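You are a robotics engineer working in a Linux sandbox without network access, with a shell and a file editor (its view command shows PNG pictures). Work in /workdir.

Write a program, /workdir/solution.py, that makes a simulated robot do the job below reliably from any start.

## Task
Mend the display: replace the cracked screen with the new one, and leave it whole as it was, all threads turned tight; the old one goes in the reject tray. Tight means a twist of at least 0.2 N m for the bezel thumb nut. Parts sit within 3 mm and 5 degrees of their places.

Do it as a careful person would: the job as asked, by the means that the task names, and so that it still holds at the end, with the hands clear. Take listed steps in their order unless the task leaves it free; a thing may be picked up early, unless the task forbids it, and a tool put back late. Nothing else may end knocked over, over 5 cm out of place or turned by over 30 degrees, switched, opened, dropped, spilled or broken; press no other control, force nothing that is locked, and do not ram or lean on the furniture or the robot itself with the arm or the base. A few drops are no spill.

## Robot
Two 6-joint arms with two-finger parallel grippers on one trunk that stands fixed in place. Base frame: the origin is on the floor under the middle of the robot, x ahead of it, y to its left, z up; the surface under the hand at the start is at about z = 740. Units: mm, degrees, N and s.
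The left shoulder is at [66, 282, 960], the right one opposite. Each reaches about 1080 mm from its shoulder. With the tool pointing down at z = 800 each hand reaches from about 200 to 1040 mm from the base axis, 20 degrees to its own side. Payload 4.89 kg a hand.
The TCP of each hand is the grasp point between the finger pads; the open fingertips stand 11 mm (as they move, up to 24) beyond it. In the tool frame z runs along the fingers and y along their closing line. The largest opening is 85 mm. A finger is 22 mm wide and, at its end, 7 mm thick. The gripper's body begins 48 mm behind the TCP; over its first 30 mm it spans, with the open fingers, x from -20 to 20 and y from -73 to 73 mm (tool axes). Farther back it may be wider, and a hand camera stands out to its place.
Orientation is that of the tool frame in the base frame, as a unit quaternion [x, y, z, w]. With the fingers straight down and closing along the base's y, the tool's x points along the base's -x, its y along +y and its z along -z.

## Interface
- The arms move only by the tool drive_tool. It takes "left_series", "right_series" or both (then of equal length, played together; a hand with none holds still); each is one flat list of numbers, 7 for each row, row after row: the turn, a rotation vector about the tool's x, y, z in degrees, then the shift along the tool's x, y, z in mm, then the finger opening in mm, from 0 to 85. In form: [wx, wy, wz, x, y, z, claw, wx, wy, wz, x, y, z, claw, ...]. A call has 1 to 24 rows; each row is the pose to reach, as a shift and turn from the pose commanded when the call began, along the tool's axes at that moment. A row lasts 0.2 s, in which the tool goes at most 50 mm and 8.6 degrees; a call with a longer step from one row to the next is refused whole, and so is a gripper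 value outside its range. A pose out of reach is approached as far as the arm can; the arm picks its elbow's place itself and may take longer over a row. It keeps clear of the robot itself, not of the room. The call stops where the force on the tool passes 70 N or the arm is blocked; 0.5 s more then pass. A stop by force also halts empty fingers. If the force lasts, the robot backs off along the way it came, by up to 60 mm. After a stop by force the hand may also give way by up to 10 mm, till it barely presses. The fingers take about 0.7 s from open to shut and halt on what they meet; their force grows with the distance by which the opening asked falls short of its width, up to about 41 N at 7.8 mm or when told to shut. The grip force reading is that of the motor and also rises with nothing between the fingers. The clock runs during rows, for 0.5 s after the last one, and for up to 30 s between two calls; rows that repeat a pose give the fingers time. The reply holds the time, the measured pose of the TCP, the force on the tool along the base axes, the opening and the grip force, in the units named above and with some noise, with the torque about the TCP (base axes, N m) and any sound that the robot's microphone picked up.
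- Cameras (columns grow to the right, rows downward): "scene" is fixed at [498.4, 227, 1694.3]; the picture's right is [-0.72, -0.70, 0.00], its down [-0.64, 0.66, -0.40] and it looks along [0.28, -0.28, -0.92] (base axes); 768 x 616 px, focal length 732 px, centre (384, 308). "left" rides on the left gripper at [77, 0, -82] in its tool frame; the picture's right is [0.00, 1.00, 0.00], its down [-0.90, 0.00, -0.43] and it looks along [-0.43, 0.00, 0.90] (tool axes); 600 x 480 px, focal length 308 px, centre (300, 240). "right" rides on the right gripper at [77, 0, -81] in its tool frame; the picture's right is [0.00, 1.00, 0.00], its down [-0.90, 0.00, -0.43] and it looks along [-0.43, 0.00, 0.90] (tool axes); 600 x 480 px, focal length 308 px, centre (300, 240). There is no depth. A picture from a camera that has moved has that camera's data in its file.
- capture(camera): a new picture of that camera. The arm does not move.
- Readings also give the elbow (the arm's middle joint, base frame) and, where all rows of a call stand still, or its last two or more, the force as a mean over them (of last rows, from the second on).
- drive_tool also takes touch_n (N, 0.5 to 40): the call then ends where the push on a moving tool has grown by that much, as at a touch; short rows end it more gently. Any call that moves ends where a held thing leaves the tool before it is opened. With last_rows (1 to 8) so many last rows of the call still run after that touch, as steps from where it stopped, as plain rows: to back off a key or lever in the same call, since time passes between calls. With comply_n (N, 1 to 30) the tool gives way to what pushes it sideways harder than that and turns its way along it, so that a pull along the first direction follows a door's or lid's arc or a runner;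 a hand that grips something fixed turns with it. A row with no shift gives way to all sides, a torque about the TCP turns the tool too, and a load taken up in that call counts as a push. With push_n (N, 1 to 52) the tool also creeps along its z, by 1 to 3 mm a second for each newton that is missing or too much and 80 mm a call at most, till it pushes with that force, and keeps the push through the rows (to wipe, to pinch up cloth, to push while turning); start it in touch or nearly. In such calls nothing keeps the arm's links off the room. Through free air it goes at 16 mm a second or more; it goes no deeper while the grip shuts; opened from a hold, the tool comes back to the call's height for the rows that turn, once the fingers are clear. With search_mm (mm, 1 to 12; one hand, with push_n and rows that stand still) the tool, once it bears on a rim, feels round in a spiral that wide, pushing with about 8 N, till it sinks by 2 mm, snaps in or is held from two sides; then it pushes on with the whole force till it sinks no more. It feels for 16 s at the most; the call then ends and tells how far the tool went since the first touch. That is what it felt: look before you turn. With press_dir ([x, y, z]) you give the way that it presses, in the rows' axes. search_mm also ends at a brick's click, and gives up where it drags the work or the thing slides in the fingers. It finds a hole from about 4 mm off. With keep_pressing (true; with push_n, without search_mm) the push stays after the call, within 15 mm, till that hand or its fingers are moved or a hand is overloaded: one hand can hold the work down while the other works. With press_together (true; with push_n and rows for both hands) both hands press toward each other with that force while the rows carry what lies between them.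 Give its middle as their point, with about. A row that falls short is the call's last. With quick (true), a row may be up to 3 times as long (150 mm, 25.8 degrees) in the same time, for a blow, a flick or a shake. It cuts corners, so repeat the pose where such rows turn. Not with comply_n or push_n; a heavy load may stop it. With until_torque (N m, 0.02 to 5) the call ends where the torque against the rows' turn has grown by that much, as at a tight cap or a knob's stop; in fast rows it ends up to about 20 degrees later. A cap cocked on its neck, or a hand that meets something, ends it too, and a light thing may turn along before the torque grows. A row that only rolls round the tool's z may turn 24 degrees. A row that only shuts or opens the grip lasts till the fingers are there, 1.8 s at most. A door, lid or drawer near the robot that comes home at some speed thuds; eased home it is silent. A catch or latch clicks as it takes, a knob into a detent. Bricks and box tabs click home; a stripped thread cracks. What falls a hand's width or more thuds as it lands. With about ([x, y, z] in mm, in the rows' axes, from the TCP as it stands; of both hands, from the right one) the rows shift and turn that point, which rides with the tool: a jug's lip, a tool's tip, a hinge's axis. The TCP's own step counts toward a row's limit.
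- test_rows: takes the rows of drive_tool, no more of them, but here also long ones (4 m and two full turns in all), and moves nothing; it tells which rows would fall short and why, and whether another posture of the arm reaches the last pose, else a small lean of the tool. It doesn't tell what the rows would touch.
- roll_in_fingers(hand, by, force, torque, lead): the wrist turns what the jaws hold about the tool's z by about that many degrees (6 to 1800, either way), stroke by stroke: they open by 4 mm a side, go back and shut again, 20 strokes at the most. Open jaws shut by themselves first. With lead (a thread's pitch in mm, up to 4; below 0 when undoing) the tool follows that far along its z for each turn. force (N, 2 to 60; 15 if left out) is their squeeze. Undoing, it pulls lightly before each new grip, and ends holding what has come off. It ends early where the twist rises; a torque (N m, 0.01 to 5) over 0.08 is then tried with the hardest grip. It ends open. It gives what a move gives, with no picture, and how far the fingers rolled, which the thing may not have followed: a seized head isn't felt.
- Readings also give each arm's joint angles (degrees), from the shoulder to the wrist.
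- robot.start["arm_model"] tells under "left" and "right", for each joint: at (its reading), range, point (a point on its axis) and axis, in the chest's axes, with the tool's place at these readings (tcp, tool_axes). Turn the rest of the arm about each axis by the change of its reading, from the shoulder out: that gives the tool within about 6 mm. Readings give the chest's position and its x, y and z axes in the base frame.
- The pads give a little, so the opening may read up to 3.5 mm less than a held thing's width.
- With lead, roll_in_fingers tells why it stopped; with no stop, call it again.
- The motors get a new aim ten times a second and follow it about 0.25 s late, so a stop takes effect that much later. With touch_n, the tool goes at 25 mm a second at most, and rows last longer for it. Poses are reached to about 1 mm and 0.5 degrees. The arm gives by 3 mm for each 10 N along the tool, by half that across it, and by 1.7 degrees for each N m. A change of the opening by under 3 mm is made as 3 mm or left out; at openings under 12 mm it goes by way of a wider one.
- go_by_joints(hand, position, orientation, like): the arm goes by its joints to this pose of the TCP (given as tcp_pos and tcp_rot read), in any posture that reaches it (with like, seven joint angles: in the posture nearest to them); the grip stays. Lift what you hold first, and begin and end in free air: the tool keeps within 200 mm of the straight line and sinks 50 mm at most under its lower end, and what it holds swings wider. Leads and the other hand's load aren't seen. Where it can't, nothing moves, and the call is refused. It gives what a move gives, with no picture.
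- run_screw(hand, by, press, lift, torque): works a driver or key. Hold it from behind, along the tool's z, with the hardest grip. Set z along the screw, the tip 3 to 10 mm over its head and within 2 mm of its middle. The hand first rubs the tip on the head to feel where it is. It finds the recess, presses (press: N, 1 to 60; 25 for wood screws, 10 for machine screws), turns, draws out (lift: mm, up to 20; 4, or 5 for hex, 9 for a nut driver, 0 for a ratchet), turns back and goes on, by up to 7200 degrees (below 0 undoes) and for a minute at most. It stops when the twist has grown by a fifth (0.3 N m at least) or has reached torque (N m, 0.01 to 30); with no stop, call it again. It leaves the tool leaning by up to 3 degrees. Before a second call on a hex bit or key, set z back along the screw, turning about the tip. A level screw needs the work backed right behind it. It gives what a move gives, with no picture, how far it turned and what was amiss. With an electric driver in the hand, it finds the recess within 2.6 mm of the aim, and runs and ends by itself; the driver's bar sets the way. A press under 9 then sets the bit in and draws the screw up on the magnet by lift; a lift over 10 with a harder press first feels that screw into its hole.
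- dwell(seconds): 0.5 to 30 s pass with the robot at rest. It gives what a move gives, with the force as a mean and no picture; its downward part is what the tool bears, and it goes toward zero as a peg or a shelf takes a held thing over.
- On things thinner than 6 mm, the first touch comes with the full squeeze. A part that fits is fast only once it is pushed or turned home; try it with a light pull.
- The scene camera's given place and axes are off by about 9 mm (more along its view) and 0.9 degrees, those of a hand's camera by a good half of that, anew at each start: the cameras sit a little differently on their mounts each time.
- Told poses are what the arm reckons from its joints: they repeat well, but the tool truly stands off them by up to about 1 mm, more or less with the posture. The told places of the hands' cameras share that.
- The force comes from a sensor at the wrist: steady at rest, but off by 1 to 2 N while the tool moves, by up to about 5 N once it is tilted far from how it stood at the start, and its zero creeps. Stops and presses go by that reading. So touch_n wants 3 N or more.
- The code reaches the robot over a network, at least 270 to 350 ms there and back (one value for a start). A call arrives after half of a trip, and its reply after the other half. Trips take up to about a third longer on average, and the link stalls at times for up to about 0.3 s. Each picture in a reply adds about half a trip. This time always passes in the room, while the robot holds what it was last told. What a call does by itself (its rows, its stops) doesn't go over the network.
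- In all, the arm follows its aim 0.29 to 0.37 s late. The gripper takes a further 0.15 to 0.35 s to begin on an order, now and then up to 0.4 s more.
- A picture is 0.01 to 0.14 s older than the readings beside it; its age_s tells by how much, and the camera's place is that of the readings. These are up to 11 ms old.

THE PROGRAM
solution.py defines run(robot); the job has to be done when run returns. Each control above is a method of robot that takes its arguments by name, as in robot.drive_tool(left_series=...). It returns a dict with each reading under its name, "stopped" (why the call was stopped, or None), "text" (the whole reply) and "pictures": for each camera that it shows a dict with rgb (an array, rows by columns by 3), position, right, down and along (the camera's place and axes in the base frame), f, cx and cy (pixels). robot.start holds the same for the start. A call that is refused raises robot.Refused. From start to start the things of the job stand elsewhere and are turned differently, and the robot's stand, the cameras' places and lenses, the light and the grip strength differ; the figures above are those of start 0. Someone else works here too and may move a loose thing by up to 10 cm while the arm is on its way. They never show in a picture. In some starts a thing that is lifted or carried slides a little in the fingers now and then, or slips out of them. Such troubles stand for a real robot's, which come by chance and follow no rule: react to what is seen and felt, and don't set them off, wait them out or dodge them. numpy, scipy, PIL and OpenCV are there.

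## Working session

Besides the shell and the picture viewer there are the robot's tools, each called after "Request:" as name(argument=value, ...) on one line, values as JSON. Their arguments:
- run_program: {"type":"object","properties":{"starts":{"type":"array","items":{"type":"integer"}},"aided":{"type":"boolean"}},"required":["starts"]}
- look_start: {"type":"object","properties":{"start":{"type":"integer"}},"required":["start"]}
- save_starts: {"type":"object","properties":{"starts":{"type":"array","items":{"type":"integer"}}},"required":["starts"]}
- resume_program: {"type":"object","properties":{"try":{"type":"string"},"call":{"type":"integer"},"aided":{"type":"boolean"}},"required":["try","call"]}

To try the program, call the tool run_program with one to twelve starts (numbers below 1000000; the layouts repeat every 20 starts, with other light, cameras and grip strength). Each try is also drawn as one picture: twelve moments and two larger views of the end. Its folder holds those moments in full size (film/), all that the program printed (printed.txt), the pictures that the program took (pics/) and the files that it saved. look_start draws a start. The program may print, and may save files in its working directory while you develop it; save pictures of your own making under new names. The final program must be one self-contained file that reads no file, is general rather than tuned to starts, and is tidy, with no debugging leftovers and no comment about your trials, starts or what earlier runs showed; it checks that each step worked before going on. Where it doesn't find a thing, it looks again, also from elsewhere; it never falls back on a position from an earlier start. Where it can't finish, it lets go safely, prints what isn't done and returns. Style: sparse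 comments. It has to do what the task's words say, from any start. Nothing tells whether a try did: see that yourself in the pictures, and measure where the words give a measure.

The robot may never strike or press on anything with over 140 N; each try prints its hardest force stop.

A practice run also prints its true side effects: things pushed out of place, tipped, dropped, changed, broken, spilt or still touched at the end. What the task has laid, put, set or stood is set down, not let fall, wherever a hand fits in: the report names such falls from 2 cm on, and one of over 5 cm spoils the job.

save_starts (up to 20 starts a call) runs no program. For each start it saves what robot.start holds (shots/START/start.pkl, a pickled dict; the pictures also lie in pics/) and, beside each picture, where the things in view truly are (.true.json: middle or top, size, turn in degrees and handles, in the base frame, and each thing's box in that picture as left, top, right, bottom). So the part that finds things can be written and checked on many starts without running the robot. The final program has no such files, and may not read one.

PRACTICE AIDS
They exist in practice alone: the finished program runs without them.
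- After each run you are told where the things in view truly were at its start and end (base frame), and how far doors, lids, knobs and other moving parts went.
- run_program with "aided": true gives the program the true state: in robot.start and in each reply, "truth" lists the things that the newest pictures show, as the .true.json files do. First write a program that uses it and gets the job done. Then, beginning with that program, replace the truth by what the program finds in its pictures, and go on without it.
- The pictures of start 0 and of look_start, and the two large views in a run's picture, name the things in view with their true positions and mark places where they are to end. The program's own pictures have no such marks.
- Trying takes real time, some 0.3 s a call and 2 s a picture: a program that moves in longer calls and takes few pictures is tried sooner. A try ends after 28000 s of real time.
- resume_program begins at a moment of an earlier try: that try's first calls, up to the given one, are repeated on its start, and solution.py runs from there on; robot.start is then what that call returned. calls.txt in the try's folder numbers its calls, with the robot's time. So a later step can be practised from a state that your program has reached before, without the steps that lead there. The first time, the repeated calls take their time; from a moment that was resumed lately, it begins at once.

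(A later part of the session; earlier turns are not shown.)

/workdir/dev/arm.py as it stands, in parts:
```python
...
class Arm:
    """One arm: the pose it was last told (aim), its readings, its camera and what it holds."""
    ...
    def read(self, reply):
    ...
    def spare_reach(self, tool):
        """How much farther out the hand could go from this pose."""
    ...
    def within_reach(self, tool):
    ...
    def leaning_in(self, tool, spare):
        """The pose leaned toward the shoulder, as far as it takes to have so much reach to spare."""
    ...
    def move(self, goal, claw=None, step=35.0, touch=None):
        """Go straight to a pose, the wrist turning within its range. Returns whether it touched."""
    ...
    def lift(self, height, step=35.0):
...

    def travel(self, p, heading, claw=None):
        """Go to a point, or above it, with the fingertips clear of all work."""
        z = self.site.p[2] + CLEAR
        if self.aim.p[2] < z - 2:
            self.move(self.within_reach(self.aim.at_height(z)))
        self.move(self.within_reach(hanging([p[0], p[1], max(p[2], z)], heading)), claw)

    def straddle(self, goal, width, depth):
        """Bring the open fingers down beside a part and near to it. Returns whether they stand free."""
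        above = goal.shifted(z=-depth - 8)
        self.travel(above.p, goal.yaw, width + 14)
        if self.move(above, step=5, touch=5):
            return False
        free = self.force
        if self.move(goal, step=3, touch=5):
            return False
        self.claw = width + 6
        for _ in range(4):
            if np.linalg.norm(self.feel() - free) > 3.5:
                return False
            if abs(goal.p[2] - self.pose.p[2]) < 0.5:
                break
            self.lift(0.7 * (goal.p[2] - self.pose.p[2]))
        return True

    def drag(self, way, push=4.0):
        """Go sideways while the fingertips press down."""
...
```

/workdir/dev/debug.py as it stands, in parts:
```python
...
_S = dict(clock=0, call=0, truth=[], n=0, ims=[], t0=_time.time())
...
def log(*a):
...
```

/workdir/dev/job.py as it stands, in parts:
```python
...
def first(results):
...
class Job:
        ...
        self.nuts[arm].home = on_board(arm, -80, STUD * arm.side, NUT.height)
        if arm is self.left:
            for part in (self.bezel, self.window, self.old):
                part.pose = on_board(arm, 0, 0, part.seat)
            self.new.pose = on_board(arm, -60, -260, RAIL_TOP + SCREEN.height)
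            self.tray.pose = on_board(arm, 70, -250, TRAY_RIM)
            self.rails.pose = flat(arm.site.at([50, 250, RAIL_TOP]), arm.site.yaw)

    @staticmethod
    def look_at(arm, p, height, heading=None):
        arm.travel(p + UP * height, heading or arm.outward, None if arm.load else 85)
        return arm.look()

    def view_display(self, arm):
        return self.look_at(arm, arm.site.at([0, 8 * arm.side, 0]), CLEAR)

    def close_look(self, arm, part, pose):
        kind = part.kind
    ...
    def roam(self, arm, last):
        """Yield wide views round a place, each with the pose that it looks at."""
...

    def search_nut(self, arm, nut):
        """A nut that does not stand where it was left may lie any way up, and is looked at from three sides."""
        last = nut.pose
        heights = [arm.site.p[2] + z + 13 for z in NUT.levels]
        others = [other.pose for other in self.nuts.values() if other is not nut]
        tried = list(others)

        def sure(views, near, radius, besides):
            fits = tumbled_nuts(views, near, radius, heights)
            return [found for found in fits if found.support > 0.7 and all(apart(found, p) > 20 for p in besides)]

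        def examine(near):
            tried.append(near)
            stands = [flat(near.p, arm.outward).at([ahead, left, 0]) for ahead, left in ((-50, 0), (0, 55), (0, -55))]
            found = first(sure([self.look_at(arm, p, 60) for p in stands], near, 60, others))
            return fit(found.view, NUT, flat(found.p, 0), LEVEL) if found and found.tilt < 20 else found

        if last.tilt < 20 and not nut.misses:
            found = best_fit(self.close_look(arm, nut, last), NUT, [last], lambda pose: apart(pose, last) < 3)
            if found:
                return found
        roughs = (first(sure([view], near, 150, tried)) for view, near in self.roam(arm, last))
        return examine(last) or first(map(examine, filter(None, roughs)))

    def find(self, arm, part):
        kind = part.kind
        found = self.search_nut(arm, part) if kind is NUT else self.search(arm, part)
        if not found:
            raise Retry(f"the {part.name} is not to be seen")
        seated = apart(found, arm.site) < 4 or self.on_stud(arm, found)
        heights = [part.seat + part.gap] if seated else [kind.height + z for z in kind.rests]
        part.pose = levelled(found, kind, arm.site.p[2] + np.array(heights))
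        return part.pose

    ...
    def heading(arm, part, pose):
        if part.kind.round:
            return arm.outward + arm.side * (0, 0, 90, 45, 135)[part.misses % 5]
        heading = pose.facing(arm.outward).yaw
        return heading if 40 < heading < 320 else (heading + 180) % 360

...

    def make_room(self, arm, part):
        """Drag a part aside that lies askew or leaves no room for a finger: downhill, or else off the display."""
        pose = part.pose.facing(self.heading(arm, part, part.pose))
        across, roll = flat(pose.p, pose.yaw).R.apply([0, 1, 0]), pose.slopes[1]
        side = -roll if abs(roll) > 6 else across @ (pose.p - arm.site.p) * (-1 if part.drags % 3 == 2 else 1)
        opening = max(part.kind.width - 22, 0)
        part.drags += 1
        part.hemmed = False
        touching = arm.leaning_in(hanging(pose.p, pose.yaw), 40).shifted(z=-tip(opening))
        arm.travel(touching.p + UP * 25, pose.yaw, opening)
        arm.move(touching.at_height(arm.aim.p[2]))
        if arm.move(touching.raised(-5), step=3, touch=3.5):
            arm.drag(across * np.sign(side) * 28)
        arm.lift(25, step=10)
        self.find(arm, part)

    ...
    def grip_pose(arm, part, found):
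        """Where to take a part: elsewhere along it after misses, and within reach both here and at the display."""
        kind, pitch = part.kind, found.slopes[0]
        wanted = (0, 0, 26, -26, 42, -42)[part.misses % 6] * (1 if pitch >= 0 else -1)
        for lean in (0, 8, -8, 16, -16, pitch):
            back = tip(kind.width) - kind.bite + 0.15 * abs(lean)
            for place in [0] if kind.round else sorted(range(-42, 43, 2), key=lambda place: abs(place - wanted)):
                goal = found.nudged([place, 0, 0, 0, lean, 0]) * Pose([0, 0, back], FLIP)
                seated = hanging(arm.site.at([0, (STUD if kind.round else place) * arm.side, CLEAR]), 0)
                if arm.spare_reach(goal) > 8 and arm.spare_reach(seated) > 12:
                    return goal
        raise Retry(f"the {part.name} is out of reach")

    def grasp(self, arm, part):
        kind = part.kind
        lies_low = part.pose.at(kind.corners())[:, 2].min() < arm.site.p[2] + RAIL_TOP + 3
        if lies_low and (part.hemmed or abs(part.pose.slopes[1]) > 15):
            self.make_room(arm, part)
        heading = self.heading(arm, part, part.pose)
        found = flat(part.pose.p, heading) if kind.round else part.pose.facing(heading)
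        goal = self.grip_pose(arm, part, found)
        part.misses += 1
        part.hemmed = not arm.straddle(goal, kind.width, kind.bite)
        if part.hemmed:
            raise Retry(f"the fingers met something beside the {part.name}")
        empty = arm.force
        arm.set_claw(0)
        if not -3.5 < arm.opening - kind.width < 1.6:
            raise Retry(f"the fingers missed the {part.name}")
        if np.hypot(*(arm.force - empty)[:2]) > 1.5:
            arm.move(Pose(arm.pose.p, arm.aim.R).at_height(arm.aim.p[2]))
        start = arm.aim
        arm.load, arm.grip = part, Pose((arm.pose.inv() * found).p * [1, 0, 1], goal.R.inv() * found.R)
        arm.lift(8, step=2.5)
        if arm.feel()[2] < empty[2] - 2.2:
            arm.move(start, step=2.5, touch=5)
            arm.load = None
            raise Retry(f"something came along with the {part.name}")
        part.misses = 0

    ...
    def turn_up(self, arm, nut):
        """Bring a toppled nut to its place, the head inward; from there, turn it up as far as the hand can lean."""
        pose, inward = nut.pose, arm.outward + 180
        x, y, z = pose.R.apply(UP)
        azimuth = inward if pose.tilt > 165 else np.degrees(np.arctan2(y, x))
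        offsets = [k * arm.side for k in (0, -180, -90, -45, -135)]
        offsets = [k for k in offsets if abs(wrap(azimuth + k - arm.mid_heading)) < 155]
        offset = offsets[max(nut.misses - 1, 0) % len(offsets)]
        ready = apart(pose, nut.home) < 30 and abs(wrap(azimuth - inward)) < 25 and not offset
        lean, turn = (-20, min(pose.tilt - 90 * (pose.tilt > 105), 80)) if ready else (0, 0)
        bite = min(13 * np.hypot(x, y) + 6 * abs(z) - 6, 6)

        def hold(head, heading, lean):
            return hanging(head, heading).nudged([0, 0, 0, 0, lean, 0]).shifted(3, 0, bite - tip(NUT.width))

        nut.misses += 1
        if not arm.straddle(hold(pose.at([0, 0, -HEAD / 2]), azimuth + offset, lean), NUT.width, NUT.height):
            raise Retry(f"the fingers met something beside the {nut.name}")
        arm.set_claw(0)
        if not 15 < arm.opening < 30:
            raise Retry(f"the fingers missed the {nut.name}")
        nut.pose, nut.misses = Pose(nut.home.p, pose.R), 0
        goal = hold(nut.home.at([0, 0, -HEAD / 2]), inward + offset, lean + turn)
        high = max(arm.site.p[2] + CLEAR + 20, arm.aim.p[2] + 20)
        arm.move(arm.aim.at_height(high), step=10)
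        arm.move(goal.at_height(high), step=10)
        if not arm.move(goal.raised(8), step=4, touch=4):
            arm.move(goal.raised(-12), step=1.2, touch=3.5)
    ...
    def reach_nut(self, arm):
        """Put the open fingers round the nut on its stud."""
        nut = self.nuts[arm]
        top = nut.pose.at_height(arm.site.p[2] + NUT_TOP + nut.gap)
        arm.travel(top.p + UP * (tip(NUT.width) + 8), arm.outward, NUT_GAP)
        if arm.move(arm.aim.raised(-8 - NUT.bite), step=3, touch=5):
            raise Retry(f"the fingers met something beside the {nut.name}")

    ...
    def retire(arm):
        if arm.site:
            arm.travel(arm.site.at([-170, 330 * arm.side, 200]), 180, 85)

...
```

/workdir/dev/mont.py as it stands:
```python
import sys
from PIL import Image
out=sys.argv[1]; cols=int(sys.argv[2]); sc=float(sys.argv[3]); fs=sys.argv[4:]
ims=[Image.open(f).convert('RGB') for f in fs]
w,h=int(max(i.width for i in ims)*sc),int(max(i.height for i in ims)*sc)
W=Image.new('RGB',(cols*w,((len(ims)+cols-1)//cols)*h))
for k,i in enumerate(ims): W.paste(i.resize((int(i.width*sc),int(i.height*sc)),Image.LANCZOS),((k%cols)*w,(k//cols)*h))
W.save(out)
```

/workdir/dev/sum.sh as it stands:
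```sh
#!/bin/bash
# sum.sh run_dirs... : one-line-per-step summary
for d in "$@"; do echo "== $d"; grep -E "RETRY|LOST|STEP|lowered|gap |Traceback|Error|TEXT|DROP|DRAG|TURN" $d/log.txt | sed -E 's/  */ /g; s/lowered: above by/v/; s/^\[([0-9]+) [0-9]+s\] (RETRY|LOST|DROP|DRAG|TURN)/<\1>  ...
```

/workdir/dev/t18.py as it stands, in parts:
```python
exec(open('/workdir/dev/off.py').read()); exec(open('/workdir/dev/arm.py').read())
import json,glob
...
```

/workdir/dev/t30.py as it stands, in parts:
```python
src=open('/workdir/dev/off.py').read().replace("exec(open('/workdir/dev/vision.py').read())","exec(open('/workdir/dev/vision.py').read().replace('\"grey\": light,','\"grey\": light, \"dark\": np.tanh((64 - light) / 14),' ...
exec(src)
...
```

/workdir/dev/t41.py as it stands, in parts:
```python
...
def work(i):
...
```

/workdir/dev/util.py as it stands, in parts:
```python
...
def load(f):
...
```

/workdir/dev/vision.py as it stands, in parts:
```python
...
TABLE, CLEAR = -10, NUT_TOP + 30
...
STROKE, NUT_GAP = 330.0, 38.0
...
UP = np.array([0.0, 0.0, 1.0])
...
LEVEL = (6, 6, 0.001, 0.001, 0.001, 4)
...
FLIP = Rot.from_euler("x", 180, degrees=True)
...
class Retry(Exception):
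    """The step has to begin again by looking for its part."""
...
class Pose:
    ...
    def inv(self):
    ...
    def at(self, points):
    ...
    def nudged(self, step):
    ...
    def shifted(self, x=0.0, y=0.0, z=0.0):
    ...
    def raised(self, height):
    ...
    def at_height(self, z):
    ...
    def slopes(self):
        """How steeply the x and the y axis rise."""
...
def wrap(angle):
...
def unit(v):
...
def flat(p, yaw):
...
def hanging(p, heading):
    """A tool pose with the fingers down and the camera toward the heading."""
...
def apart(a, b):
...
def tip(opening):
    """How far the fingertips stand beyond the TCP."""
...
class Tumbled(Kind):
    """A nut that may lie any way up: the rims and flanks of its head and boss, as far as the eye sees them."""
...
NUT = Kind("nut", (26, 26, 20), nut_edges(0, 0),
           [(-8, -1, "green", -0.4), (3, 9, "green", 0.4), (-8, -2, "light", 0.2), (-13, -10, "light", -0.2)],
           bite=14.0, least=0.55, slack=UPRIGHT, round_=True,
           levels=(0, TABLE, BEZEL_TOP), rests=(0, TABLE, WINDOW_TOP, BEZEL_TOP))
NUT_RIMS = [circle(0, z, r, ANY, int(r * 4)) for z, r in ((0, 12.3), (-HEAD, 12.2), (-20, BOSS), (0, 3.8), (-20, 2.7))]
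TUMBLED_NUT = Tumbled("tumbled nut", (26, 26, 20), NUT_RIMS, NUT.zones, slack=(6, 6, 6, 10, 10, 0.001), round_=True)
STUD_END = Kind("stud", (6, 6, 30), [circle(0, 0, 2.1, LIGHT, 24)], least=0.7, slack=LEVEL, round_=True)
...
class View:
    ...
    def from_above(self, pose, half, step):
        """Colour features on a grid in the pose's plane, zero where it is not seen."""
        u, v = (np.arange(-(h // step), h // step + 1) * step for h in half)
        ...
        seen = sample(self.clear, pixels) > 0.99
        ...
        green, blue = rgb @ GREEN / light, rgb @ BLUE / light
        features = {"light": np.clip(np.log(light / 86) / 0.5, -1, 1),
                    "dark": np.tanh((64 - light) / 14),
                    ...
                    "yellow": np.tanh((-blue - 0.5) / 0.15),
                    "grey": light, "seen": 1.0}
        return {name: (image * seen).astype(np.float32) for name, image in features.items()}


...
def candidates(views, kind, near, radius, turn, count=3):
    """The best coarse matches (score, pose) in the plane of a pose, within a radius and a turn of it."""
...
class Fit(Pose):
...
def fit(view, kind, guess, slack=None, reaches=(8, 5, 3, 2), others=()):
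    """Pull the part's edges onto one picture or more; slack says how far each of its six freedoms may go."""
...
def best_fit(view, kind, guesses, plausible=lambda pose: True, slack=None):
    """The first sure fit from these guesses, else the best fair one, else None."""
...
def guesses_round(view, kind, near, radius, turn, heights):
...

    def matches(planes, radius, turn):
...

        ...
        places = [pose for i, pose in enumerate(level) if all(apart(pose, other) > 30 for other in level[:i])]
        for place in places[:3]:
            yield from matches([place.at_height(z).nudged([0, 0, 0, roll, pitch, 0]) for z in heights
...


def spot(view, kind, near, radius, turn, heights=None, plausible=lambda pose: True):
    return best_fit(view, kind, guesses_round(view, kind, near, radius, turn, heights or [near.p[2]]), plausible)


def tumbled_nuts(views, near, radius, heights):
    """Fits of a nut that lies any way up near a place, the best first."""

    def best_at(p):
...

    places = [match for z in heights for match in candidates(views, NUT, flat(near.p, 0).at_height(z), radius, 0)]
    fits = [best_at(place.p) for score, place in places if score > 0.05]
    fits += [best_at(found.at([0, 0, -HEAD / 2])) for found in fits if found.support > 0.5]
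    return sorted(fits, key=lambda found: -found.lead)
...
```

```bash
cd /workdir; python - <<'E'
s=open('dev/vision.py').read()
s=s.replace('''           [(-8, -1, "green", -0.4), (3, 9, "green", 0.4), (-8, -2, "light", 0.2), (-13, -10, "light", -0.2)],
''','''           [(-8, -1, "green", -0.4), (3, 9, "green", 0.4), (-8, -2, "light", 0.2), (-13, -10, "light", -0.2),
            (-13, 1, "busy", 1.0), (7, 15, "busy", -1.0)],
''')
s=s.replace('''TUMBLED_NUT = Tumbled("tumbled nut", (26, 26, 20), NUT_RIMS, NUT.zones, slack=(6, 6, 6, 10, 10, 0.001), round_=True)''','''TUMBLED_NUT = Tumbled("tumbled nut", (26, 26, 20), NUT_RIMS, slack=(6, 6, 6, 10, 10, 0.001), round_=True)''')
s=s.replace('''        features = {"light"''','''        contrast = cv2.morphologyEx(np.log(light + 10), cv2.MORPH_GRADIENT, np.ones((2, 2)))
        features = {"light"''')
s=s.replace('''                    "grey": light, "seen": 1.0}''','''                    "busy": np.tanh(contrast / 0.3), "grey": light, "seen": 1.0}''')
s=s.replace('''    places = [match for z in heights for match in candidates(views, NUT, flat(near.p, 0).at_height(z), radius, 0)]
    fits = [best_at(place.p) for score, place in places if score > 0.05]
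''','''    planes = [flat(near.p, 0).at_height(z) for z in heights]
    fits = [best_at(place.p) for plane in planes for _, place in candidates(views, NUT, plane, radius, 0, 4)]
''')
open('dev/vision.py','w').write(s)
s=open('dev/job.py').read()
a=s.index("    def search_nut"); b=s.index("    def find(self")
s=s[:a]+'''    def search_nut(self, arm, nut):
        """A nut that does not stand where it was left may lie any way up, and is looked at from three sides."""
        last = nut.pose
        heights = [arm.site.p[2] + z + 13 for z in NUT.levels]
        others = [other.pose for other in self.nuts.values() if other is not nut]
        tried = list(others)

        def fits(views, near, radius, besides):
            found = tumbled_nuts(views, near, radius, heights)
            return [pose for pose in found if all(apart(pose, other) > 22 for other in besides)]

        def sure(pose):
            ahead, _, up = arm.site.inv().at(pose.at([0, 0, -NUT.height / 2]))
            return pose.support > 0.55 and pose.lead > 100 and up > 6 + TABLE * (abs(ahead) > 100)

        def examine(near):
            tried.append(near)
            stands = [flat(near.p, arm.outward).at([ahead, left, 0]) for ahead, left in ((-50, 0), (0, 55), (0, -55))]
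            found = first(filter(sure, fits([self.look_at(arm, p, 60) for p in stands], near, 60, others)))
            return fit(found.view, NUT, flat(found.p, 0), LEVEL) if found and found.tilt < 20 else found

        if last.tilt < 20 and not nut.misses:
            found = best_fit(self.close_look(arm, nut, last), NUT, [last], lambda pose: apart(pose, last) < 3)
            if found:
                return found
        roughs = (first(fits([view], near, 150, tried)) for view, near in self.roam(arm, last))
        return examine(last) or first(examine(rough) for rough in roughs if rough and rough.support > 0.7)

'''+s[b:]
s=s.replace('''            return arm.outward + arm.side * (0, 0, 90, 45, 135)[part.misses % 5]''','''            return arm.outward + arm.side * (0, 0, 90, 0, 45, 135)[part.misses % 6]''')
s=s.replace('''        for lean in (0, 8, -8, 16, -16, pitch):
            back = tip(kind.width) - kind.bite + 0.15 * abs(lean)
''','''        bite = kind.bite - 5 * (kind.round and part.misses > 1)
        for lean in (0, 8, -8, 16, -16, pitch):
            back = tip(kind.width) - bite + 0.15 * abs(lean)
''')
s=s.replace('''        if lies_low and (part.hemmed''','''        if lies_low and not kind.round and (part.hemmed''')
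s=s.replace('''        offset = offsets[max(nut.misses - 1, 0) % len(offsets)]
        ready = apart(pose, nut.home) < 30 and abs(wrap(azimuth - inward)) < 25 and not offset
''','''        offset = offsets[max(nut.misses - 2, 0) % len(offsets)]
        ready = apart(pose, nut.home) < 30 and abs(wrap(azimuth - inward)) < 25 and nut.misses < 2
''')
s=s.replace("bite = min(13 * np.hypot(x, y) + 6 * abs(z) - 6, 6)","bite = min(13 * np.hypot(x, y) + 6 * abs(z) - 6, 6) - 4.5 * (nut.misses > 1)")
s=s.replace("if not 15 < arm.opening < 30:","if not 10 < arm.opening < 30:")
open('dev/job.py','w').write(s)
E
grep -n "STATE" runs/017_start11/log.txt runs/015_start7/log.txt runs/015_start14/log.txt runs/015_start9/log.txt | tail -22; dev/sum.sh runs/015_start14 runs/015_start9 | cut -c1-2500
```

```text
runs/017_start11/log.txt:52:[42 85s] STATE 2
runs/017_start11/log.txt:172:[146 346s] STATE 3
runs/015_start7/log.txt:2:[0 0s] STATE 0
runs/015_start7/log.txt:26:[20 42s] STATE 1
runs/015_start7/log.txt:52:[42 88s] STATE 2
runs/015_start7/log.txt:105:[88 198s] STATE 3
runs/015_start7/log.txt:158:[135 313s] STATE 4
runs/015_start7/log.txt:228:[186 413s] STATE 5
runs/015_start14/log.txt:2:[0 0s] STATE 0
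runs/015_start14/log.txt:27:[21 44s] STATE 1
runs/015_start14/log.txt:52:[42 92s] STATE 2
runs/015_start14/log.txt:105:[88 205s] STATE 3
runs/015_start14/log.txt:158:[135 322s] STATE 4
runs/015_start14/log.txt:230:[188 425s] STATE 5
runs/015_start14/log.txt:309:[249 538s] STATE 6
runs/015_start9/log.txt:2:[0 0s] STATE 0
runs/015_start9/log.txt:26:[20 43s] STATE 1
runs/015_start9/log.txt:51:[41 91s] STATE 2
runs/015_start9/log.txt:104:[87 204s] STATE 3
runs/015_start9/log.txt:157:[134 323s] STATE 4
runs/015_start9/log.txt:227:[185 425s] STATE 5
runs/015_start9/log.txt:276:[221 497s] STATE 6
== runs/015_start14
| l | r | r.off v 0.28 | l.off v 0.38 | l.park bezel 35 <150> DROP bezel [-0. 67. 73.] <151> LOST [862.8 92.2 829.9] 58.7 None <151> RETRY the bezel slipped out of the fingers <167> DROP bezel [ 83. 248. 51.] <168> LOST [945.2 273.7 808.1] 58.7 None <168> RETRY the bezel slipped out of the fingers v -0.0 | l.park window -48 <205> DROP window [ -0. 120. 61.] <206> LOST [862.7 145.6 828.9] 45.5 None <206> RETRY the window slipped out of the fingers <221> DROP window [ -0. 217. 52.] <222> LOST [862.9 241.8 820.6] 45.5 None <222> RETRY the window slipped out of the fingers v -0.49 | r.reject <265> DROP cracked screen [ -0. -72. 65.] <266> LOST [862.8 -72.6 830.1] 46.0 None <266> RETRY the cracked screen slipped out of the fingers <272> RETRY the cracked screen is out of reach <276> RETRY the cracked screen is out of reach <280> RETRY the cracked screen is out of reach <284> RETRY the cracked screen is out of reach <288> RETRY the cracked screen is out of reach <292> RETRY the cracked screen is out of reach <296> RETRY the cracked screen is out of reach <300> RETRY the cracked screen is out of reach <304> RETRY the cracked screen is out of reach 
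== runs/015_start9
| l | r | r.off v 0.38 | l.off v 0.68 | l.park bezel 35 <149> DROP bezel [ 0. 34. 73.] <150> LOST [813.6 109. 830. ] 58.8 None <150> RETRY the bezel slipped out of the fingers <165> DROP bezel [ 54. 175. 62.] <166> LOST [867.1 250.3 819.7] 58.8 None <166> RETRY the bezel slipped out of the fingers v 1.03 | l.park window -48 <200> DROP window [ 0. 131. 61.] <201> LOST [812.7 206.5 828.9] 46.0 None <201> RETRY the window slipped out of the fingers v -0.92 | r.reject <239> DROP cracked screen [ -0. -54. 64.] <240> LOST [813.3 20.7 829.9] 46.0 None <240> RETRY the cracked screen slipped out of the fingers <261> DROP cracked screen [ 9. -55. 80.] <262> LOST [823.4 1.6 845.5] 46.0 None <262> RETRY the cracked screen slipped out of the fingers <271> RETRY the fingers met something beside the cracked screen <276> DRAG cracked screen [888.3 24.6 758.4] yaw 254.79 tilt 0.00 sup 0.98 TEXT right hand out of reach, approached as far as the arm can: row 3 (row 3: joint 3 at its end (1  <280> RETRY the right arm was stopped: it fell short TEXT right hand out of reach, approached as far as the arm can: row 2 (row 2: joint 3 at its end (1  <281> RETRY the right arm was stopped: it fell short <289> RETRY the fingers met something beside the cracked screen <294> DRAG cracked screen [888.9 23.8 758.4] yaw 254.82 tilt 0.00 sup 0.96 TEXT right hand out of reach, approached as far as the arm can: row 12 (row 12: joint 3 at its end ( TEXT right hand out of reach, approached as far as the arm can: row 3 (row 3: joint 3 at its end (1  <298> RETRY the right arm was stopped: it fell short TEXT right hand out of reach, approached as far as the arm can: row 2 (row 2: joint 3 at its end (1  <299> RETRY the right arm was stopped: it fell short <307> RETRY the fingers met something beside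 the cracked screen <312> DRAG cracked screen [890.2 22.5 758.4] yaw 254.95 tilt 0.00 sup 0.96 <323> RETRY the fingers met something beside the cracked screen 
```

```bash
cd /workdir; cat > dev/mid.sh <<'E'
#!/bin/bash
# mid.sh state.pkl stop call 'python statements with s = job'
cat > /tmp/mid.py <<EOF

_rs = _restore
def _restore(s, d):
    _rs(s, d); _S['call'] = $3
    for a in (s.left, s.right): a.aim, a.claw, a.load = a.pose, min(a.opening, 85), None
    $4
EOF
python /workdir/dev/build.py debug $1 $2 extra=/tmp/mid.py
E
chmod +x dev/mid.sh; dev/mid.sh runs/015_start14/state_06.pkl 7 266 "s.busy = s.right; s.old.pose = flat([863,-47,812],270); s.old.misses = 1"
```

```text
resume after call 249 step 6
```

Request:
resume_program(try="runs/015_start14", call=266, aided=true)

```text
start 14: the program ran to its end; ended at 680 s after 54 calls; force stops 0; side effects: none; picture: runs/018_start14/film.png
truly, at the start (base frame, mm): new screen middle [803.0, -235.0, 763.0], turned -90.0 degrees; display window middle [863.0, 25.0, 779.0], turned -90.0 degrees; display bezel middle [863.0, 25.0, 777.0], turned -90.0 degrees; bezel thumb nut middle [863.0, 109.0, 796.0], turned -90.0 degrees; bezel thumb nut middle [863.0, -59.0, 796.0], turned -90.0 degrees; cracked screen middle [863.0, 25.0, 772.0], turned -90.0 degrees; reject tray top [943.0, -235.0, 754.0], turned -90.0 degrees; display housing middle [863.0, 25.0, 774.0], turned -90.0 degrees; reject tray middle [943.0, -235.0, 763.0], turned -90.0 degrees
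truly, at the end (base frame, mm): new screen middle [803.0, -235.0, 763.0], turned -90.0 degrees; display window middle [865.0, 276.0, 761.0], turned -90.0 degrees; display bezel middle [947.0, 277.0, 767.0], turned -90.0 degrees; bezel thumb nut middle [782.0, 109.0, 760.0], turned 165.0 degrees; bezel thumb nut middle [783.0, -58.0, 760.0], turned -31.0 degrees; cracked screen middle [947.0, -31.0, 754.0], turned -85.0 degrees; reject tray top [943.0, -235.0, 754.0], turned -90.0 degrees; reject tray middle [943.0, -235.0, 763.0], turned -90.0 degrees; display housing middle [862.0, 25.0, 774.0], turned -90.0 degrees; display work board middle [903.0, 25.0, 766.0], turned -90.0 degrees
Setback: the fingers met something beside the cracked screen.
Setback: the cracked screen is out of reach.
Setback: the cracked screen is out of reach.
Setback: the cracked screen is out of reach.
Setback: the cracked screen is out of reach.
Setback: the cracked screen is out of reach.
Setback: the cracked screen is out of reach.
Setback: the cracked screen is out of reach.
Setback: the cracked screen is out of reach.
Setback: the cracked screen is out of reach.
Giving up: 10 setbacks in one step.
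Not done: put the cracked screen in the tray.
sim 679.5 real 909 calls 320
```

```bash
cd /workdir; head -42 runs/018_start14/log.txt | sed 's/  */ /g' | cut -c1-190; python dev/mont.py /tmp/m.png 2 1 $(ls runs/018_start14/fit_* | head -4)
```

```text
[266 0s] STEP right reject
[266 0s] STATE 6
[267 576s] r 3 claw 46.0 tcp [862.9 -72.6 835.6] err [ 0. -0.2 0.32] h 270.3 tilt 0.6 F [-0.13 0.37 0.1 ] M [-0.04 -0.04 -0.01] open 46.0 
[268 579s] r 8 claw 85 tcp [ 932.8 -225.1 885.6] err [-0.36 -0.26 -0.08] h 270.1 tilt 0.1 F [-0.32 0.19 0.26] M [-0.09 -0.02 -0.01] open 84.7 
[269 579s] spot tray #2 [942.7 -236.6 775.3] yaw 89.90 tilt 0.00 sup 1.00 TRUE [943.0, -235.0, 763.0] yaw -90.0 tilt 0 z [750.0, 776.0] 
[270 582s] r 8 claw 85 tcp [862.8 -46.8 872.4] err [-0.2 0.2 0.4] h 270.0 tilt 0.2 F [-0.03 0.38 0.21] M [0.01 0.02 0. ] open 84.7 
[271 582s] spot screen #10 [922.8 -33.7 758.2] yaw 273.92 tilt 1.34 sup 0.92 TRUE [923.0, -33.0, 754.0] yaw -86.0 tilt 0 z [750.0, 759.0] 
[271 582s] level screen [922.8 -33.6 758.3] yaw 274.35 tilt 0.00 sup 0.80
[272 592s] r 4 claw 56 tcp [899.1 -79.1 834.8] err [-0.53 -0.18 -0.48] h 274.0 tilt 0.2 F [0.41 0.6 0.4 ] M [-0.14 0.03 0. ] open 56.1 
[273 596s] r 11 {'touch_n': 5} claw 56 tcp [925.8 -68.3 789.8] err [0.35 0.14 0.45] h 274.0 tilt 16.3 F [0.2 0.7 0.9] M [-0.16 0.01 0.02] open 56.1 
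[274 598s] r 5 {'touch_n': 5} claw 56 tcp [925.2 -66.3 782.3] err [-0.09 0.11 0.03] h 274.0 tilt 16.3 F [0.7 0.7 2.1] M [-0.14 0.1 0.05] open 56.1 stopped in row 5 (right hand): the force on
[274 598s] RETRY the fingers met something beside the cracked screen
[275 599s] r 4 claw 56 tcp [917.1 -70.2 835.1] err [ 0.08 -0.41 -0.18] h 273.9 tilt 16.3 F [-0.06 0.49 0.09] M [-0.09 0.06 0.01] open 56.1 
[276 602s] r 8 claw 85 tcp [ 938.5 -237.5 885.2] err [-0.22 -0.07 -0.08] h 269.7 tilt 0.2 F [-0.22 -0.03 0.01] M [-0.03 0.01 -0.02] open 84.7 
[277 602s] spot tray #1 [942.7 -236.4 775.3] yaw 89.81 tilt 0.00 sup 1.00 TRUE [943.0, -235.0, 763.0] yaw -90.0 tilt 0 z [750.0, 776.0] 
[278 605s] r 8 claw 85 tcp [886.8 -49.4 835.3] err [-0.31 0.21 0.02] h 274.1 tilt 0.3 F [-0.3 0.37 0.18] M [ 0.05 -0.07 0.01] open 84.7 
[279 605s] spot screen #1 [923.1 -33.6 758.6] yaw 274.16 tilt 1.10 sup 0.97 TRUE [923.0, -33.0, 754.0] yaw -86.0 tilt 0 z [750.0, 759.0] 
[279 605s] level screen NOT LEVEL
[279 605s] DRAG cracked screen [923.1 -33.6 758.6] yaw 274.16 tilt 1.10 sup 0.97
[280 608s] r 3 claw 20 tcp [887. -49.6 835.4] err [-0.13 0.04 0.12] h 274.1 tilt 0.3 F [-0.22 -0.11 0.09] M [ 0.04 -0.02 0.01] open 20.0 
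[281 610s] r 5 claw 20 tcp [916.5 -36.3 835.5] err [-0.56 -0.05 0.22] h 273.7 tilt 15.7 F [-0.04 0.01 0.74] M [ 0.01 -0.03 0.01] open 20.0 
[282 615s] r 20 {'touch_n': 3.5} claw 20 tcp [917.4 -35.9 786.5] err [0.36 0.35 0. ] h 273.7 tilt 15.7 F [-0.4 -0.3 2.3] M [ 0.04 -0.03 0.04] open 20.0 stopped in row 19 (right hand): the fo
[283 618s] r 12 {'push_n': 4.0} claw 20 tcp [945.2 -34.3 786.6] err [ 0.23 -0.08 0.1 ] h 273.7 tilt 15.7 F [-0.3 0. 0.7] M [-0.01 0. -0.01] open 20.0 
[284 620s] r 5 claw 20 tcp [945.1 -34.5 811. ] err [ 0.13 -0.28 0.6 ] h 273.7 tilt 15.7 F [ 0.18 -0.24 0.04] M [0.04 0.05 0. ] open 20.0 
[285 622s] r 3 claw 20 tcp [945.3 -34. 835.7] err [0.31 0.27 0.42] h 273.7 tilt 15.7 F [-0.11 0.14 0.12] M [-0.05 -0.01 0. ] open 20.0 
[286 624s] r 5 claw 85 tcp [886.9 -49. 836.1] err [-0.23 0.64 0.82] h 274.1 tilt 0.2 F [-0.5 -0.08 0.43] M [0. 0.03 0.01] open 85.1 
[287 624s] spot screen #2 [947.4 -31.7 758.5] yaw 274.25 tilt 1.01 sup 0.98 TRUE [947.0, -31.0, 754.0] yaw -85.0 tilt 0 z [750.0, 759.0] 
[287 624s] level screen NOT LEVEL
[287 624s] RETRY the cracked screen is out of reach
[288 628s] r 8 claw 85 tcp [ 938.3 -237. 885.3] err [-0.38 0.24 0.01] h 270.1 tilt 0.2 F [-0.13 0.04 0.4 ] M [-0.01 -0.02 0. ] open 85.1 
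[289 628s] spot tray #1 [942.5 -236.2 775.3] yaw 89.95 tilt 0.00 sup 1.00 TRUE [943.0, -235.0, 763.0] yaw -90.0 tilt 0 z [750.0, 776.0] 
[290 631s] r 8 claw 85 tcp [890.1 -56.8 835.2] err [-0.14 -0.13 -0.08] h 274.3 tilt 0.2 F [0.03 0.01 0.4 ] M [ 0.06 -0.05 0. ] open 85.1 
[291 631s] spot screen #1 [947.2 -31.9 759.0] yaw 274.18 tilt 1.14 sup 0.94 TRUE [947.0, -31.0, 754.0] yaw -85.0 tilt 0 z [750.0, 759.0] 
[291 631s] level screen [947.4 -31.5 758.3] yaw 274.57 tilt 0.00 sup 0.96
[291 631s] RETRY the cracked screen is out of reach
[292 634s] r 8 claw 85 tcp [ 938.8 -237.2 885.5] err [ 0.15 -0.14 0.21] h 270.2 tilt 0.2 F [-0.34 -0.15 0.57] M [-0.03 -0.06 0. ] open 85.1 
[293 634s] spot tray #1 [942.8 -236.6 775.3] yaw 89.96 tilt 0.00 sup 0.97 TRUE [943.0, -235.0, 763.0] yaw -90.0 tilt 0 z [750.0, 776.0] 
[294 637s] r 8 claw 85 tcp [890.2 -56.4 835.3] err [0.02 0.12 0.02] h 274.4 tilt 0.0 F [0.25 0.15 0.63] M [0.04 0.04 0. ] open 85.1 
[295 637s] spot screen #1 [947.2 -31.9 758.6] yaw 274.18 tilt 0.96 sup 0.94 TRUE [947.0, -31.0, 754.0] yaw -85.0 tilt 0 z [750.0, 759.0] 
[295 637s] level screen [947.3 -31.5 758.3] yaw 274.55 tilt 0.00 sup 0.98
[295 637s] RETRY the cracked screen is out of reach
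[296 640s] r 8 claw 85 tcp [ 938.8 -237.5 885.2] err [ 0.07 -0.04 -0.09] h 270.1 tilt 0.2 F [-0.03 -0.26 0.57] M [ 0.01 0.08 -0.01] open 85.1 
```

View /tmp/m.png

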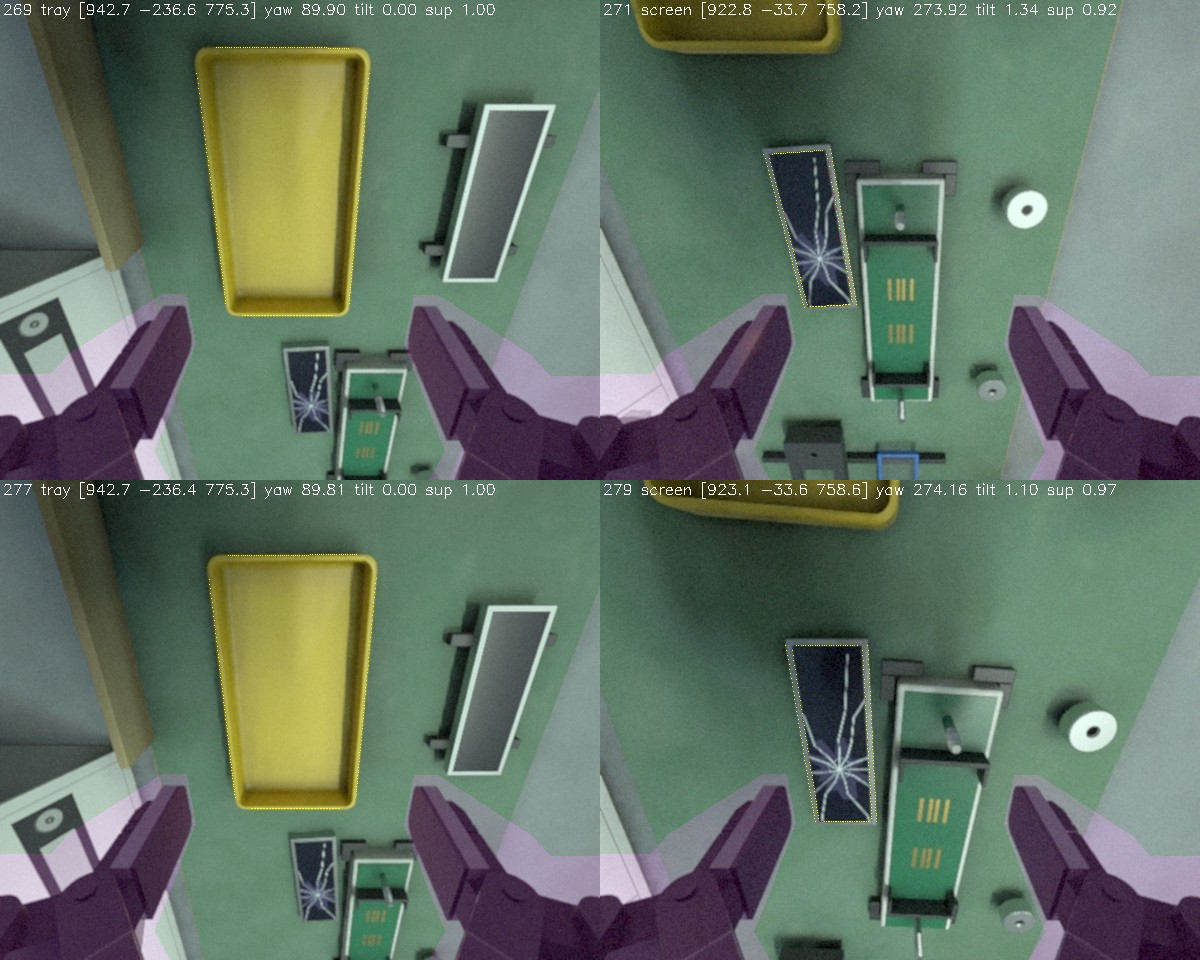

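```bash
cd /workdir; python - <<'E'
s=open('dev/arm.py').read()
s=s.replace('''    def travel(self, p, heading, claw=None):
        """Go to a point, or above it, with the fingertips clear of all work."""''','''    def travel(self, tool, claw=None):
        """Go to a pose, or above it, with the fingertips clear of all work."""''')
s=s.replace("self.move(self.within_reach(hanging([p[0], p[1], max(p[2], z)], heading)), claw)","self.move(self.within_reach(tool.at_height(max(tool.p[2], z))), claw)")
s=s.replace("self.travel(above.p, goal.yaw, width + 14)","self.travel(above, width + 14)")
s=s.replace('''        if self.move(above, step=5, touch=5):
            return False
        free = self.force
        if self.move(goal, step=3, touch=5):
            return False
''','''        free = self.force
        if self.move(above, step=5, touch=5) or self.move(goal, step=3, touch=5):
            return False
''')
open('dev/arm.py','w').write(s)
s=open('dev/job.py').read()
s=s.replace("arm.travel(p + UP * height, heading or arm.outward, None if arm.load else 85)","arm.travel(hanging(p + UP * height, heading or arm.outward), None if arm.load else 85)")
s=s.replace('''        arm.travel(touching.p + UP * 25, pose.yaw, opening)
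        arm.move(touching.at_height(arm.aim.p[2]))
''','''        arm.travel(touching.raised(25), opening)
''')
s=s.replace("arm.travel(top.p + UP * (tip(NUT.width) + 8), arm.outward, NUT_GAP)","arm.travel(hanging(top.p + UP * (tip(NUT.width) + 8), arm.outward), NUT_GAP)")
s=s.replace("arm.travel(arm.site.at([-170, 330 * arm.side, 200]), 180, 85)","arm.travel(hanging(arm.site.at([-170, 330 * arm.side, 200]), 180), 85)")
s=s.replace("for lean in (0, 8, -8, 16, -16, pitch):","for lean in sorted(range(-32, 33, 8), key=abs):")
open('dev/job.py','w').write(s)
E
grep -n "travel(" dev/*.py | grep -v _v; dev/mid.sh runs/015_start14/state_06.pkl 7 266 "s.busy = s.right; s.old.pose = flat([863,-47,812],270); s.old.misses = 1"
```

```text
dev/arm.py:123:    def travel(self, tool, claw=None):
dev/arm.py:133:        self.travel(above, width + 14)
dev/job.py:117:        arm.travel(hanging(p + UP * height, heading or arm.outward), None if arm.load else 85)
dev/job.py:220:        arm.travel(touching.raised(25), opening)
dev/job.py:432:        arm.travel(hanging(top.p + UP * (tip(NUT.width) + 8), arm.outward), NUT_GAP)
dev/job.py:547:            arm.travel(hanging(arm.site.at([-170, 330 * arm.side, 200]), 180), 85)
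dev/x_tight.py:14:    arm.travel(arm.site.at([0, STUD * arm.side, NUT_TOP + tip(26) + 10]), arm.outward, NUT_GAP)
resume after call 249 step 6
```

Request:
resume_program(try="runs/015_start14", call=266, aided=true)

```text
start 14: the program ran to its end; ended at 679 s after 53 calls; force stops 0; side effects: none; picture: runs/019_start14/film.png
truly, at the start (base frame, mm): new screen middle [803.0, -235.0, 763.0], turned -90.0 degrees; display window middle [863.0, 25.0, 779.0], turned -90.0 degrees; display bezel middle [863.0, 25.0, 777.0], turned -90.0 degrees; bezel thumb nut middle [863.0, 109.0, 796.0], turned -90.0 degrees; bezel thumb nut middle [863.0, -59.0, 796.0], turned -90.0 degrees; cracked screen middle [863.0, 25.0, 772.0], turned -90.0 degrees; reject tray top [943.0, -235.0, 754.0], turned -90.0 degrees; display housing middle [863.0, 25.0, 774.0], turned -90.0 degrees; reject tray middle [943.0, -235.0, 763.0], turned -90.0 degrees
truly, at the end (base frame, mm): new screen middle [803.0, -235.0, 763.0], turned -90.0 degrees; display window middle [865.0, 276.0, 761.0], turned -90.0 degrees; display bezel middle [947.0, 277.0, 767.0], turned -90.0 degrees; bezel thumb nut middle [782.0, 109.0, 760.0], turned 165.0 degrees; bezel thumb nut middle [783.0, -58.0, 760.0], turned -31.0 degrees; cracked screen middle [947.0, -31.0, 754.0], turned -85.0 degrees; reject tray top [943.0, -235.0, 754.0], turned -90.0 degrees; reject tray middle [943.0, -235.0, 763.0], turned -90.0 degrees; display housing middle [862.0, 25.0, 774.0], turned -90.0 degrees; display work board middle [903.0, 25.0, 766.0], turned -90.0 degrees
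Setback: the cracked screen is out of reach.
Setback: the fingers met something beside the cracked screen.
Setback: the cracked screen is out of reach.
Setback: the cracked screen is out of reach.
Setback: the cracked screen is out of reach.
Setback: the cracked screen is out of reach.
Setback: the cracked screen is out of reach.
Setback: the cracked screen is out of reach.
Setback: the cracked screen is out of reach.
Setback: the cracked screen is out of reach.
Giving up: 10 setbacks in one step.
Not done: put the cracked screen in the tray.
sim 679.0 real 138 calls 319
```

```bash
cd /workdir; head -22 runs/019_start14/log.txt | sed 's/  */ /g' | cut -c1-170; python - <<'E'
import pickle
exec(open('dev/vision.py').read()); exec(open('dev/arm.py').read())
st=pickle.load(open('shots/14/start.pkl','rb'))
class R: start=st
a=Arm(R,'right'); print(a.root)
for P in ([922.8,-33.6,758.3],[947,-31.5,758.3]):
    f=flat(P,274.3)
    print([(lean,round(a.spare_reach(f.nudged([42,0,0,0,lean,0])*Pose([0,0,tip(42)-6+.15*abs(lean)],FLIP)))) for lean in range(-32,41,8)])
    g=f*Pose([42,0,15],FLIP)
    print([(lean,round(a.spare_reach(g.nudged([0,0,0,lean,0,0])))) for lean in range(-16,17,4)])
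E
```

```text
[266 0s] STEP right reject
[266 0s] STATE 6
[267 576s] r 3 claw 46.0 tcp [862.9 -72.6 835.6] err [ 0. -0.2 0.32] h 270.3 tilt 0.6 F [-0.13 0.37 0.1 ] M [-0.04 -0.04 -0.01] open 46.0 
[268 579s] r 8 claw 85 tcp [ 932.8 -225.1 885.6] err [-0.36 -0.26 -0.08] h 270.1 tilt 0.1 F [-0.32 0.19 0.26] M [-0.09 -0.02 -0.01] open 84.7 
[269 579s] spot tray #2 [942.7 -236.6 775.3] yaw 89.89 tilt 0.00 sup 1.00 TRUE [943.0, -235.0, 763.0] yaw -90.0 tilt 0 z [750.0, 776.0] 
[270 582s] r 8 claw 85 tcp [862.5 -47.4 872.1] err [-0.5 -0.4 0.1] h 270.1 tilt 0.2 F [0.08 0.51 0.15] M [-0.01 -0.01 -0.01] open 84.7 
[271 582s] spot screen #29 [920.8 -42.5 767.0] yaw 274.76 tilt 6.12 sup 0.78 TRUE [923.0, -33.0, 754.0] yaw -86.0 tilt 0 z [750.0, 759.0] 
[271 582s] level screen NOT LEVEL
[271 582s] RETRY the cracked screen is out of reach
[272 594s] r 8 claw 85 tcp [ 938. -237.9 884.6] err [-0.72 -0.46 -0.68] h 269.6 tilt 0.1 F [-0.21 -0.02 0.45] M [-0.05 -0.07 -0.01] open 84.7 
[273 594s] spot tray #1 [942.6 -236.6 775.3] yaw 89.90 tilt 0.00 sup 1.00 TRUE [943.0, -235.0, 763.0] yaw -90.0 tilt 0 z [750.0, 776.0] 
[274 597s] r 8 claw 85 tcp [889.8 -55.7 835.5] err [-0.17 0.35 0.22] h 274.4 tilt 0.0 F [-0.28 0.13 0.53] M [ 0.09 -0.05 0.01] open 84.7 
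[275 597s] spot screen #2 [923.0 -33.5 758.8] yaw 274.13 tilt 1.35 sup 0.98 TRUE [923.0, -33.0, 754.0] yaw -86.0 tilt 0 z [750.0, 759.0] 
[275 597s] level screen [923.0 -33.1 758.3] yaw 274.36 tilt 0.00 sup 0.94
[276 600s] r 5 claw 56 tcp [918.5 -72.9 835.4] err [0.43 0.14 0.12] h 274.0 tilt 15.9 F [-0.21 1.05 0.53] M [-0.13 -0.13 -0.02] open 56.1 
[277 603s] r 10 {'touch_n': 5} claw 56 tcp [925.2 -69.3 789.6] err [-0.64 0.6 0.25] h 274.0 tilt 15.9 F [-0.1 0.2 1. ] M [-0.08 -0.03 0. ] open 56.1 
[278 605s] r 5 {'touch_n': 5} claw 56 tcp [925.4 -68. 782.5] err [-0.29 -0.05 -0.01] h 274.0 tilt 16.0 F [1.2 0.5 1.8] M [-0.11 0.08 0.05] open 56.1 stopped in row 5 (rig
[278 605s] RETRY the fingers met something beside the cracked screen
[279 607s] r 4 claw 56 tcp [917. -71.5 835.7] err [-0.5 -0.22 0.42] h 274.0 tilt 15.9 F [-0.15 0.37 0.11] M [-0.09 -0.02 -0.01] open 56.1 
[280 610s] r 7 claw 85 tcp [ 939. -237.7 885.3] err [ 0.28 -0.3 0.01] h 269.8 tilt 0.2 F [-0.24 -0.25 0.42] M [-0.13 0. 0. ] open 84.7 
[281 610s] spot tray #1 [942.6 -236.7 775.3] yaw 89.88 tilt 0.00 sup 1.00 TRUE [943.0, -235.0, 763.0] yaw -90.0 tilt 0 z [750.0, 776.0] 
[282 613s] r 8 claw 85 tcp [887.1 -49. 835.3] err [0.14 0.27 0.02] h 274.2 tilt 0.3 F [0.1 0.3 0.27] M [-0.01 -0.03 0.01] open 84.7 
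[  60.  -419.9  960. ]
[(-32, -56), (-24, -43), (-16, -31), (-8, -19), (0, -7), (8, 3), (16, 12), (24, 20), (32, 26), (40, 31)]
[(-16, -70), (-12, -55), (-8, -39), (-4, -23), (0, -7), (4, 9), (8, 25), (12, 41), (16, 57)]
[(-32, -78), (-24, -66), (-16, -53), (-8, -42), (0, -31), (8, -21), (16, -12), (24, -4), (32, 2), (40, 6)]
[(-16, -94), (-12, -78), (-8, -63), (-4, -47), (0, -30), (4, -14), (8, 2), (12, 18), (16, 34)]
```

```bash
cd /workdir; python - <<'E'
s=open('dev/vision.py').read()
a=s.index("        for place in places[:3]:"); b=s.index("def spot(view")
s=s[:a]+'''        for rolls, pitches in (((0, 22, -22), (0, 12, -12, 24, -24)), ((40, -40, 55, -55), (0,))):
            for place in places[:3]:
                yield from matches([place.at_height(z).nudged([0, 0, 0, roll, pitch, 0]) for z in heights
                                    for roll in rolls for pitch in pitches], 24, 9)[:20]


'''+s[b:]
open('dev/vision.py','w').write(s)
s=open('dev/job.py').read()
a=s.index("    def make_room"); b=s.index("    @staticmethod\n    def grip_pose")
s=s[:a]+'''    def shove(self, arm, part, way):
        """Drag a part a little way with the fingertips on its top."""
        opening = max(part.kind.width - 22, 0)
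        on_top = hanging(part.pose.p, self.heading(arm, part, part.pose))
        touching = arm.leaning_in(on_top, 40).shifted(z=-tip(opening))
        arm.travel(touching.raised(25), opening)
        if arm.move(touching.raised(-5), step=3, touch=3.5):
            arm.drag(unit(way * [1, 1, 0]) * 28)
        arm.lift(25, step=10)

    def make_room(self, arm, part):
        """Drag a part aside that lies askew or leaves no room for a finger: downhill, or else off the display."""
        across, roll = part.pose.R.apply([0, 1, 0]), part.pose.slopes[1]
        side = -roll if abs(roll) > 6 else across @ (part.pose.p - arm.site.p) * (-1 if part.drags % 3 == 2 else 1)
        part.drags += 1
        part.hemmed = False
        self.shove(arm, part, across * np.sign(side))
        self.find(arm, part)

    def draw_near(self, arm, part):
        """Drag a part toward the shoulder, or along the display where that is in the way."""
        beside = abs(arm.site.inv().at(part.pose.p)[1]) < 110 + part.kind.length / 2
        self.shove(arm, part, arm.site.R.apply([0, arm.side, 0]) if beside else arm.root - part.pose.p)

'''+s[b:]
s=s.replace("sorted(range(-32, 33, 8), key=abs)","(0, 8, -8, 16, -16, 24, -24)")
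s=s.replace('''        raise Retry(f"the {part.name} is out of reach")

    def grasp''','''        return None

    def grasp''')
s=s.replace('''        goal = self.grip_pose(arm, part, found)
''','''        goal = self.grip_pose(arm, part, found)
        if not goal:
            self.draw_near(arm, part)
            raise Retry(f"the {part.name} was out of reach")
''')
open('dev/job.py','w').write(s)
E
dev/mid.sh runs/015_start14/state_06.pkl 7 266 "s.busy = s.right; s.old.pose = flat([863,-47,812],270); s.old.misses = 1"
```

```text
resume after call 249 step 6
```

Request:
resume_program(try="runs/015_start14", call=266, aided=true)

```text
start 14: the program ran to its end; ended at 728 s after 72 calls; force stops 0; side effects: none; picture: runs/020_start14/film.png
truly, at the start (base frame, mm): new screen middle [803.0, -235.0, 763.0], turned -90.0 degrees; display window middle [863.0, 25.0, 779.0], turned -90.0 degrees; display bezel middle [863.0, 25.0, 777.0], turned -90.0 degrees; bezel thumb nut middle [863.0, 109.0, 796.0], turned -90.0 degrees; bezel thumb nut middle [863.0, -59.0, 796.0], turned -90.0 degrees; cracked screen middle [863.0, 25.0, 772.0], turned -90.0 degrees; reject tray top [943.0, -235.0, 754.0], turned -90.0 degrees; display housing middle [863.0, 25.0, 774.0], turned -90.0 degrees; reject tray middle [943.0, -235.0, 763.0], turned -90.0 degrees
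truly, at the end (base frame, mm): new screen middle [803.0, -235.0, 763.0], turned -90.0 degrees; display window middle [865.0, 276.0, 761.0], turned -90.0 degrees; display bezel middle [947.0, 277.0, 767.0], turned -90.0 degrees; bezel thumb nut middle [782.0, 109.0, 760.0], turned 165.0 degrees; bezel thumb nut middle [783.0, -58.0, 760.0], turned -31.0 degrees; cracked screen middle [945.0, -278.0, 758.0], turned -90.0 degrees; reject tray top [944.0, -264.0, 754.0], turned -89.0 degrees; reject tray middle [944.0, -264.0, 763.0], turned -89.0 degrees; display housing middle [862.0, 25.0, 774.0], turned -90.0 degrees; display work board middle [903.0, 25.0, 766.0], turned -90.0 degrees
Setback: the fingers met something beside the cracked screen.
Setback: the cracked screen was out of reach.
Setback: the cracked screen was out of reach.
Setback: the cracked screen was out of reach.
The display is mended.
sim 728.3 real 225 calls 338
```

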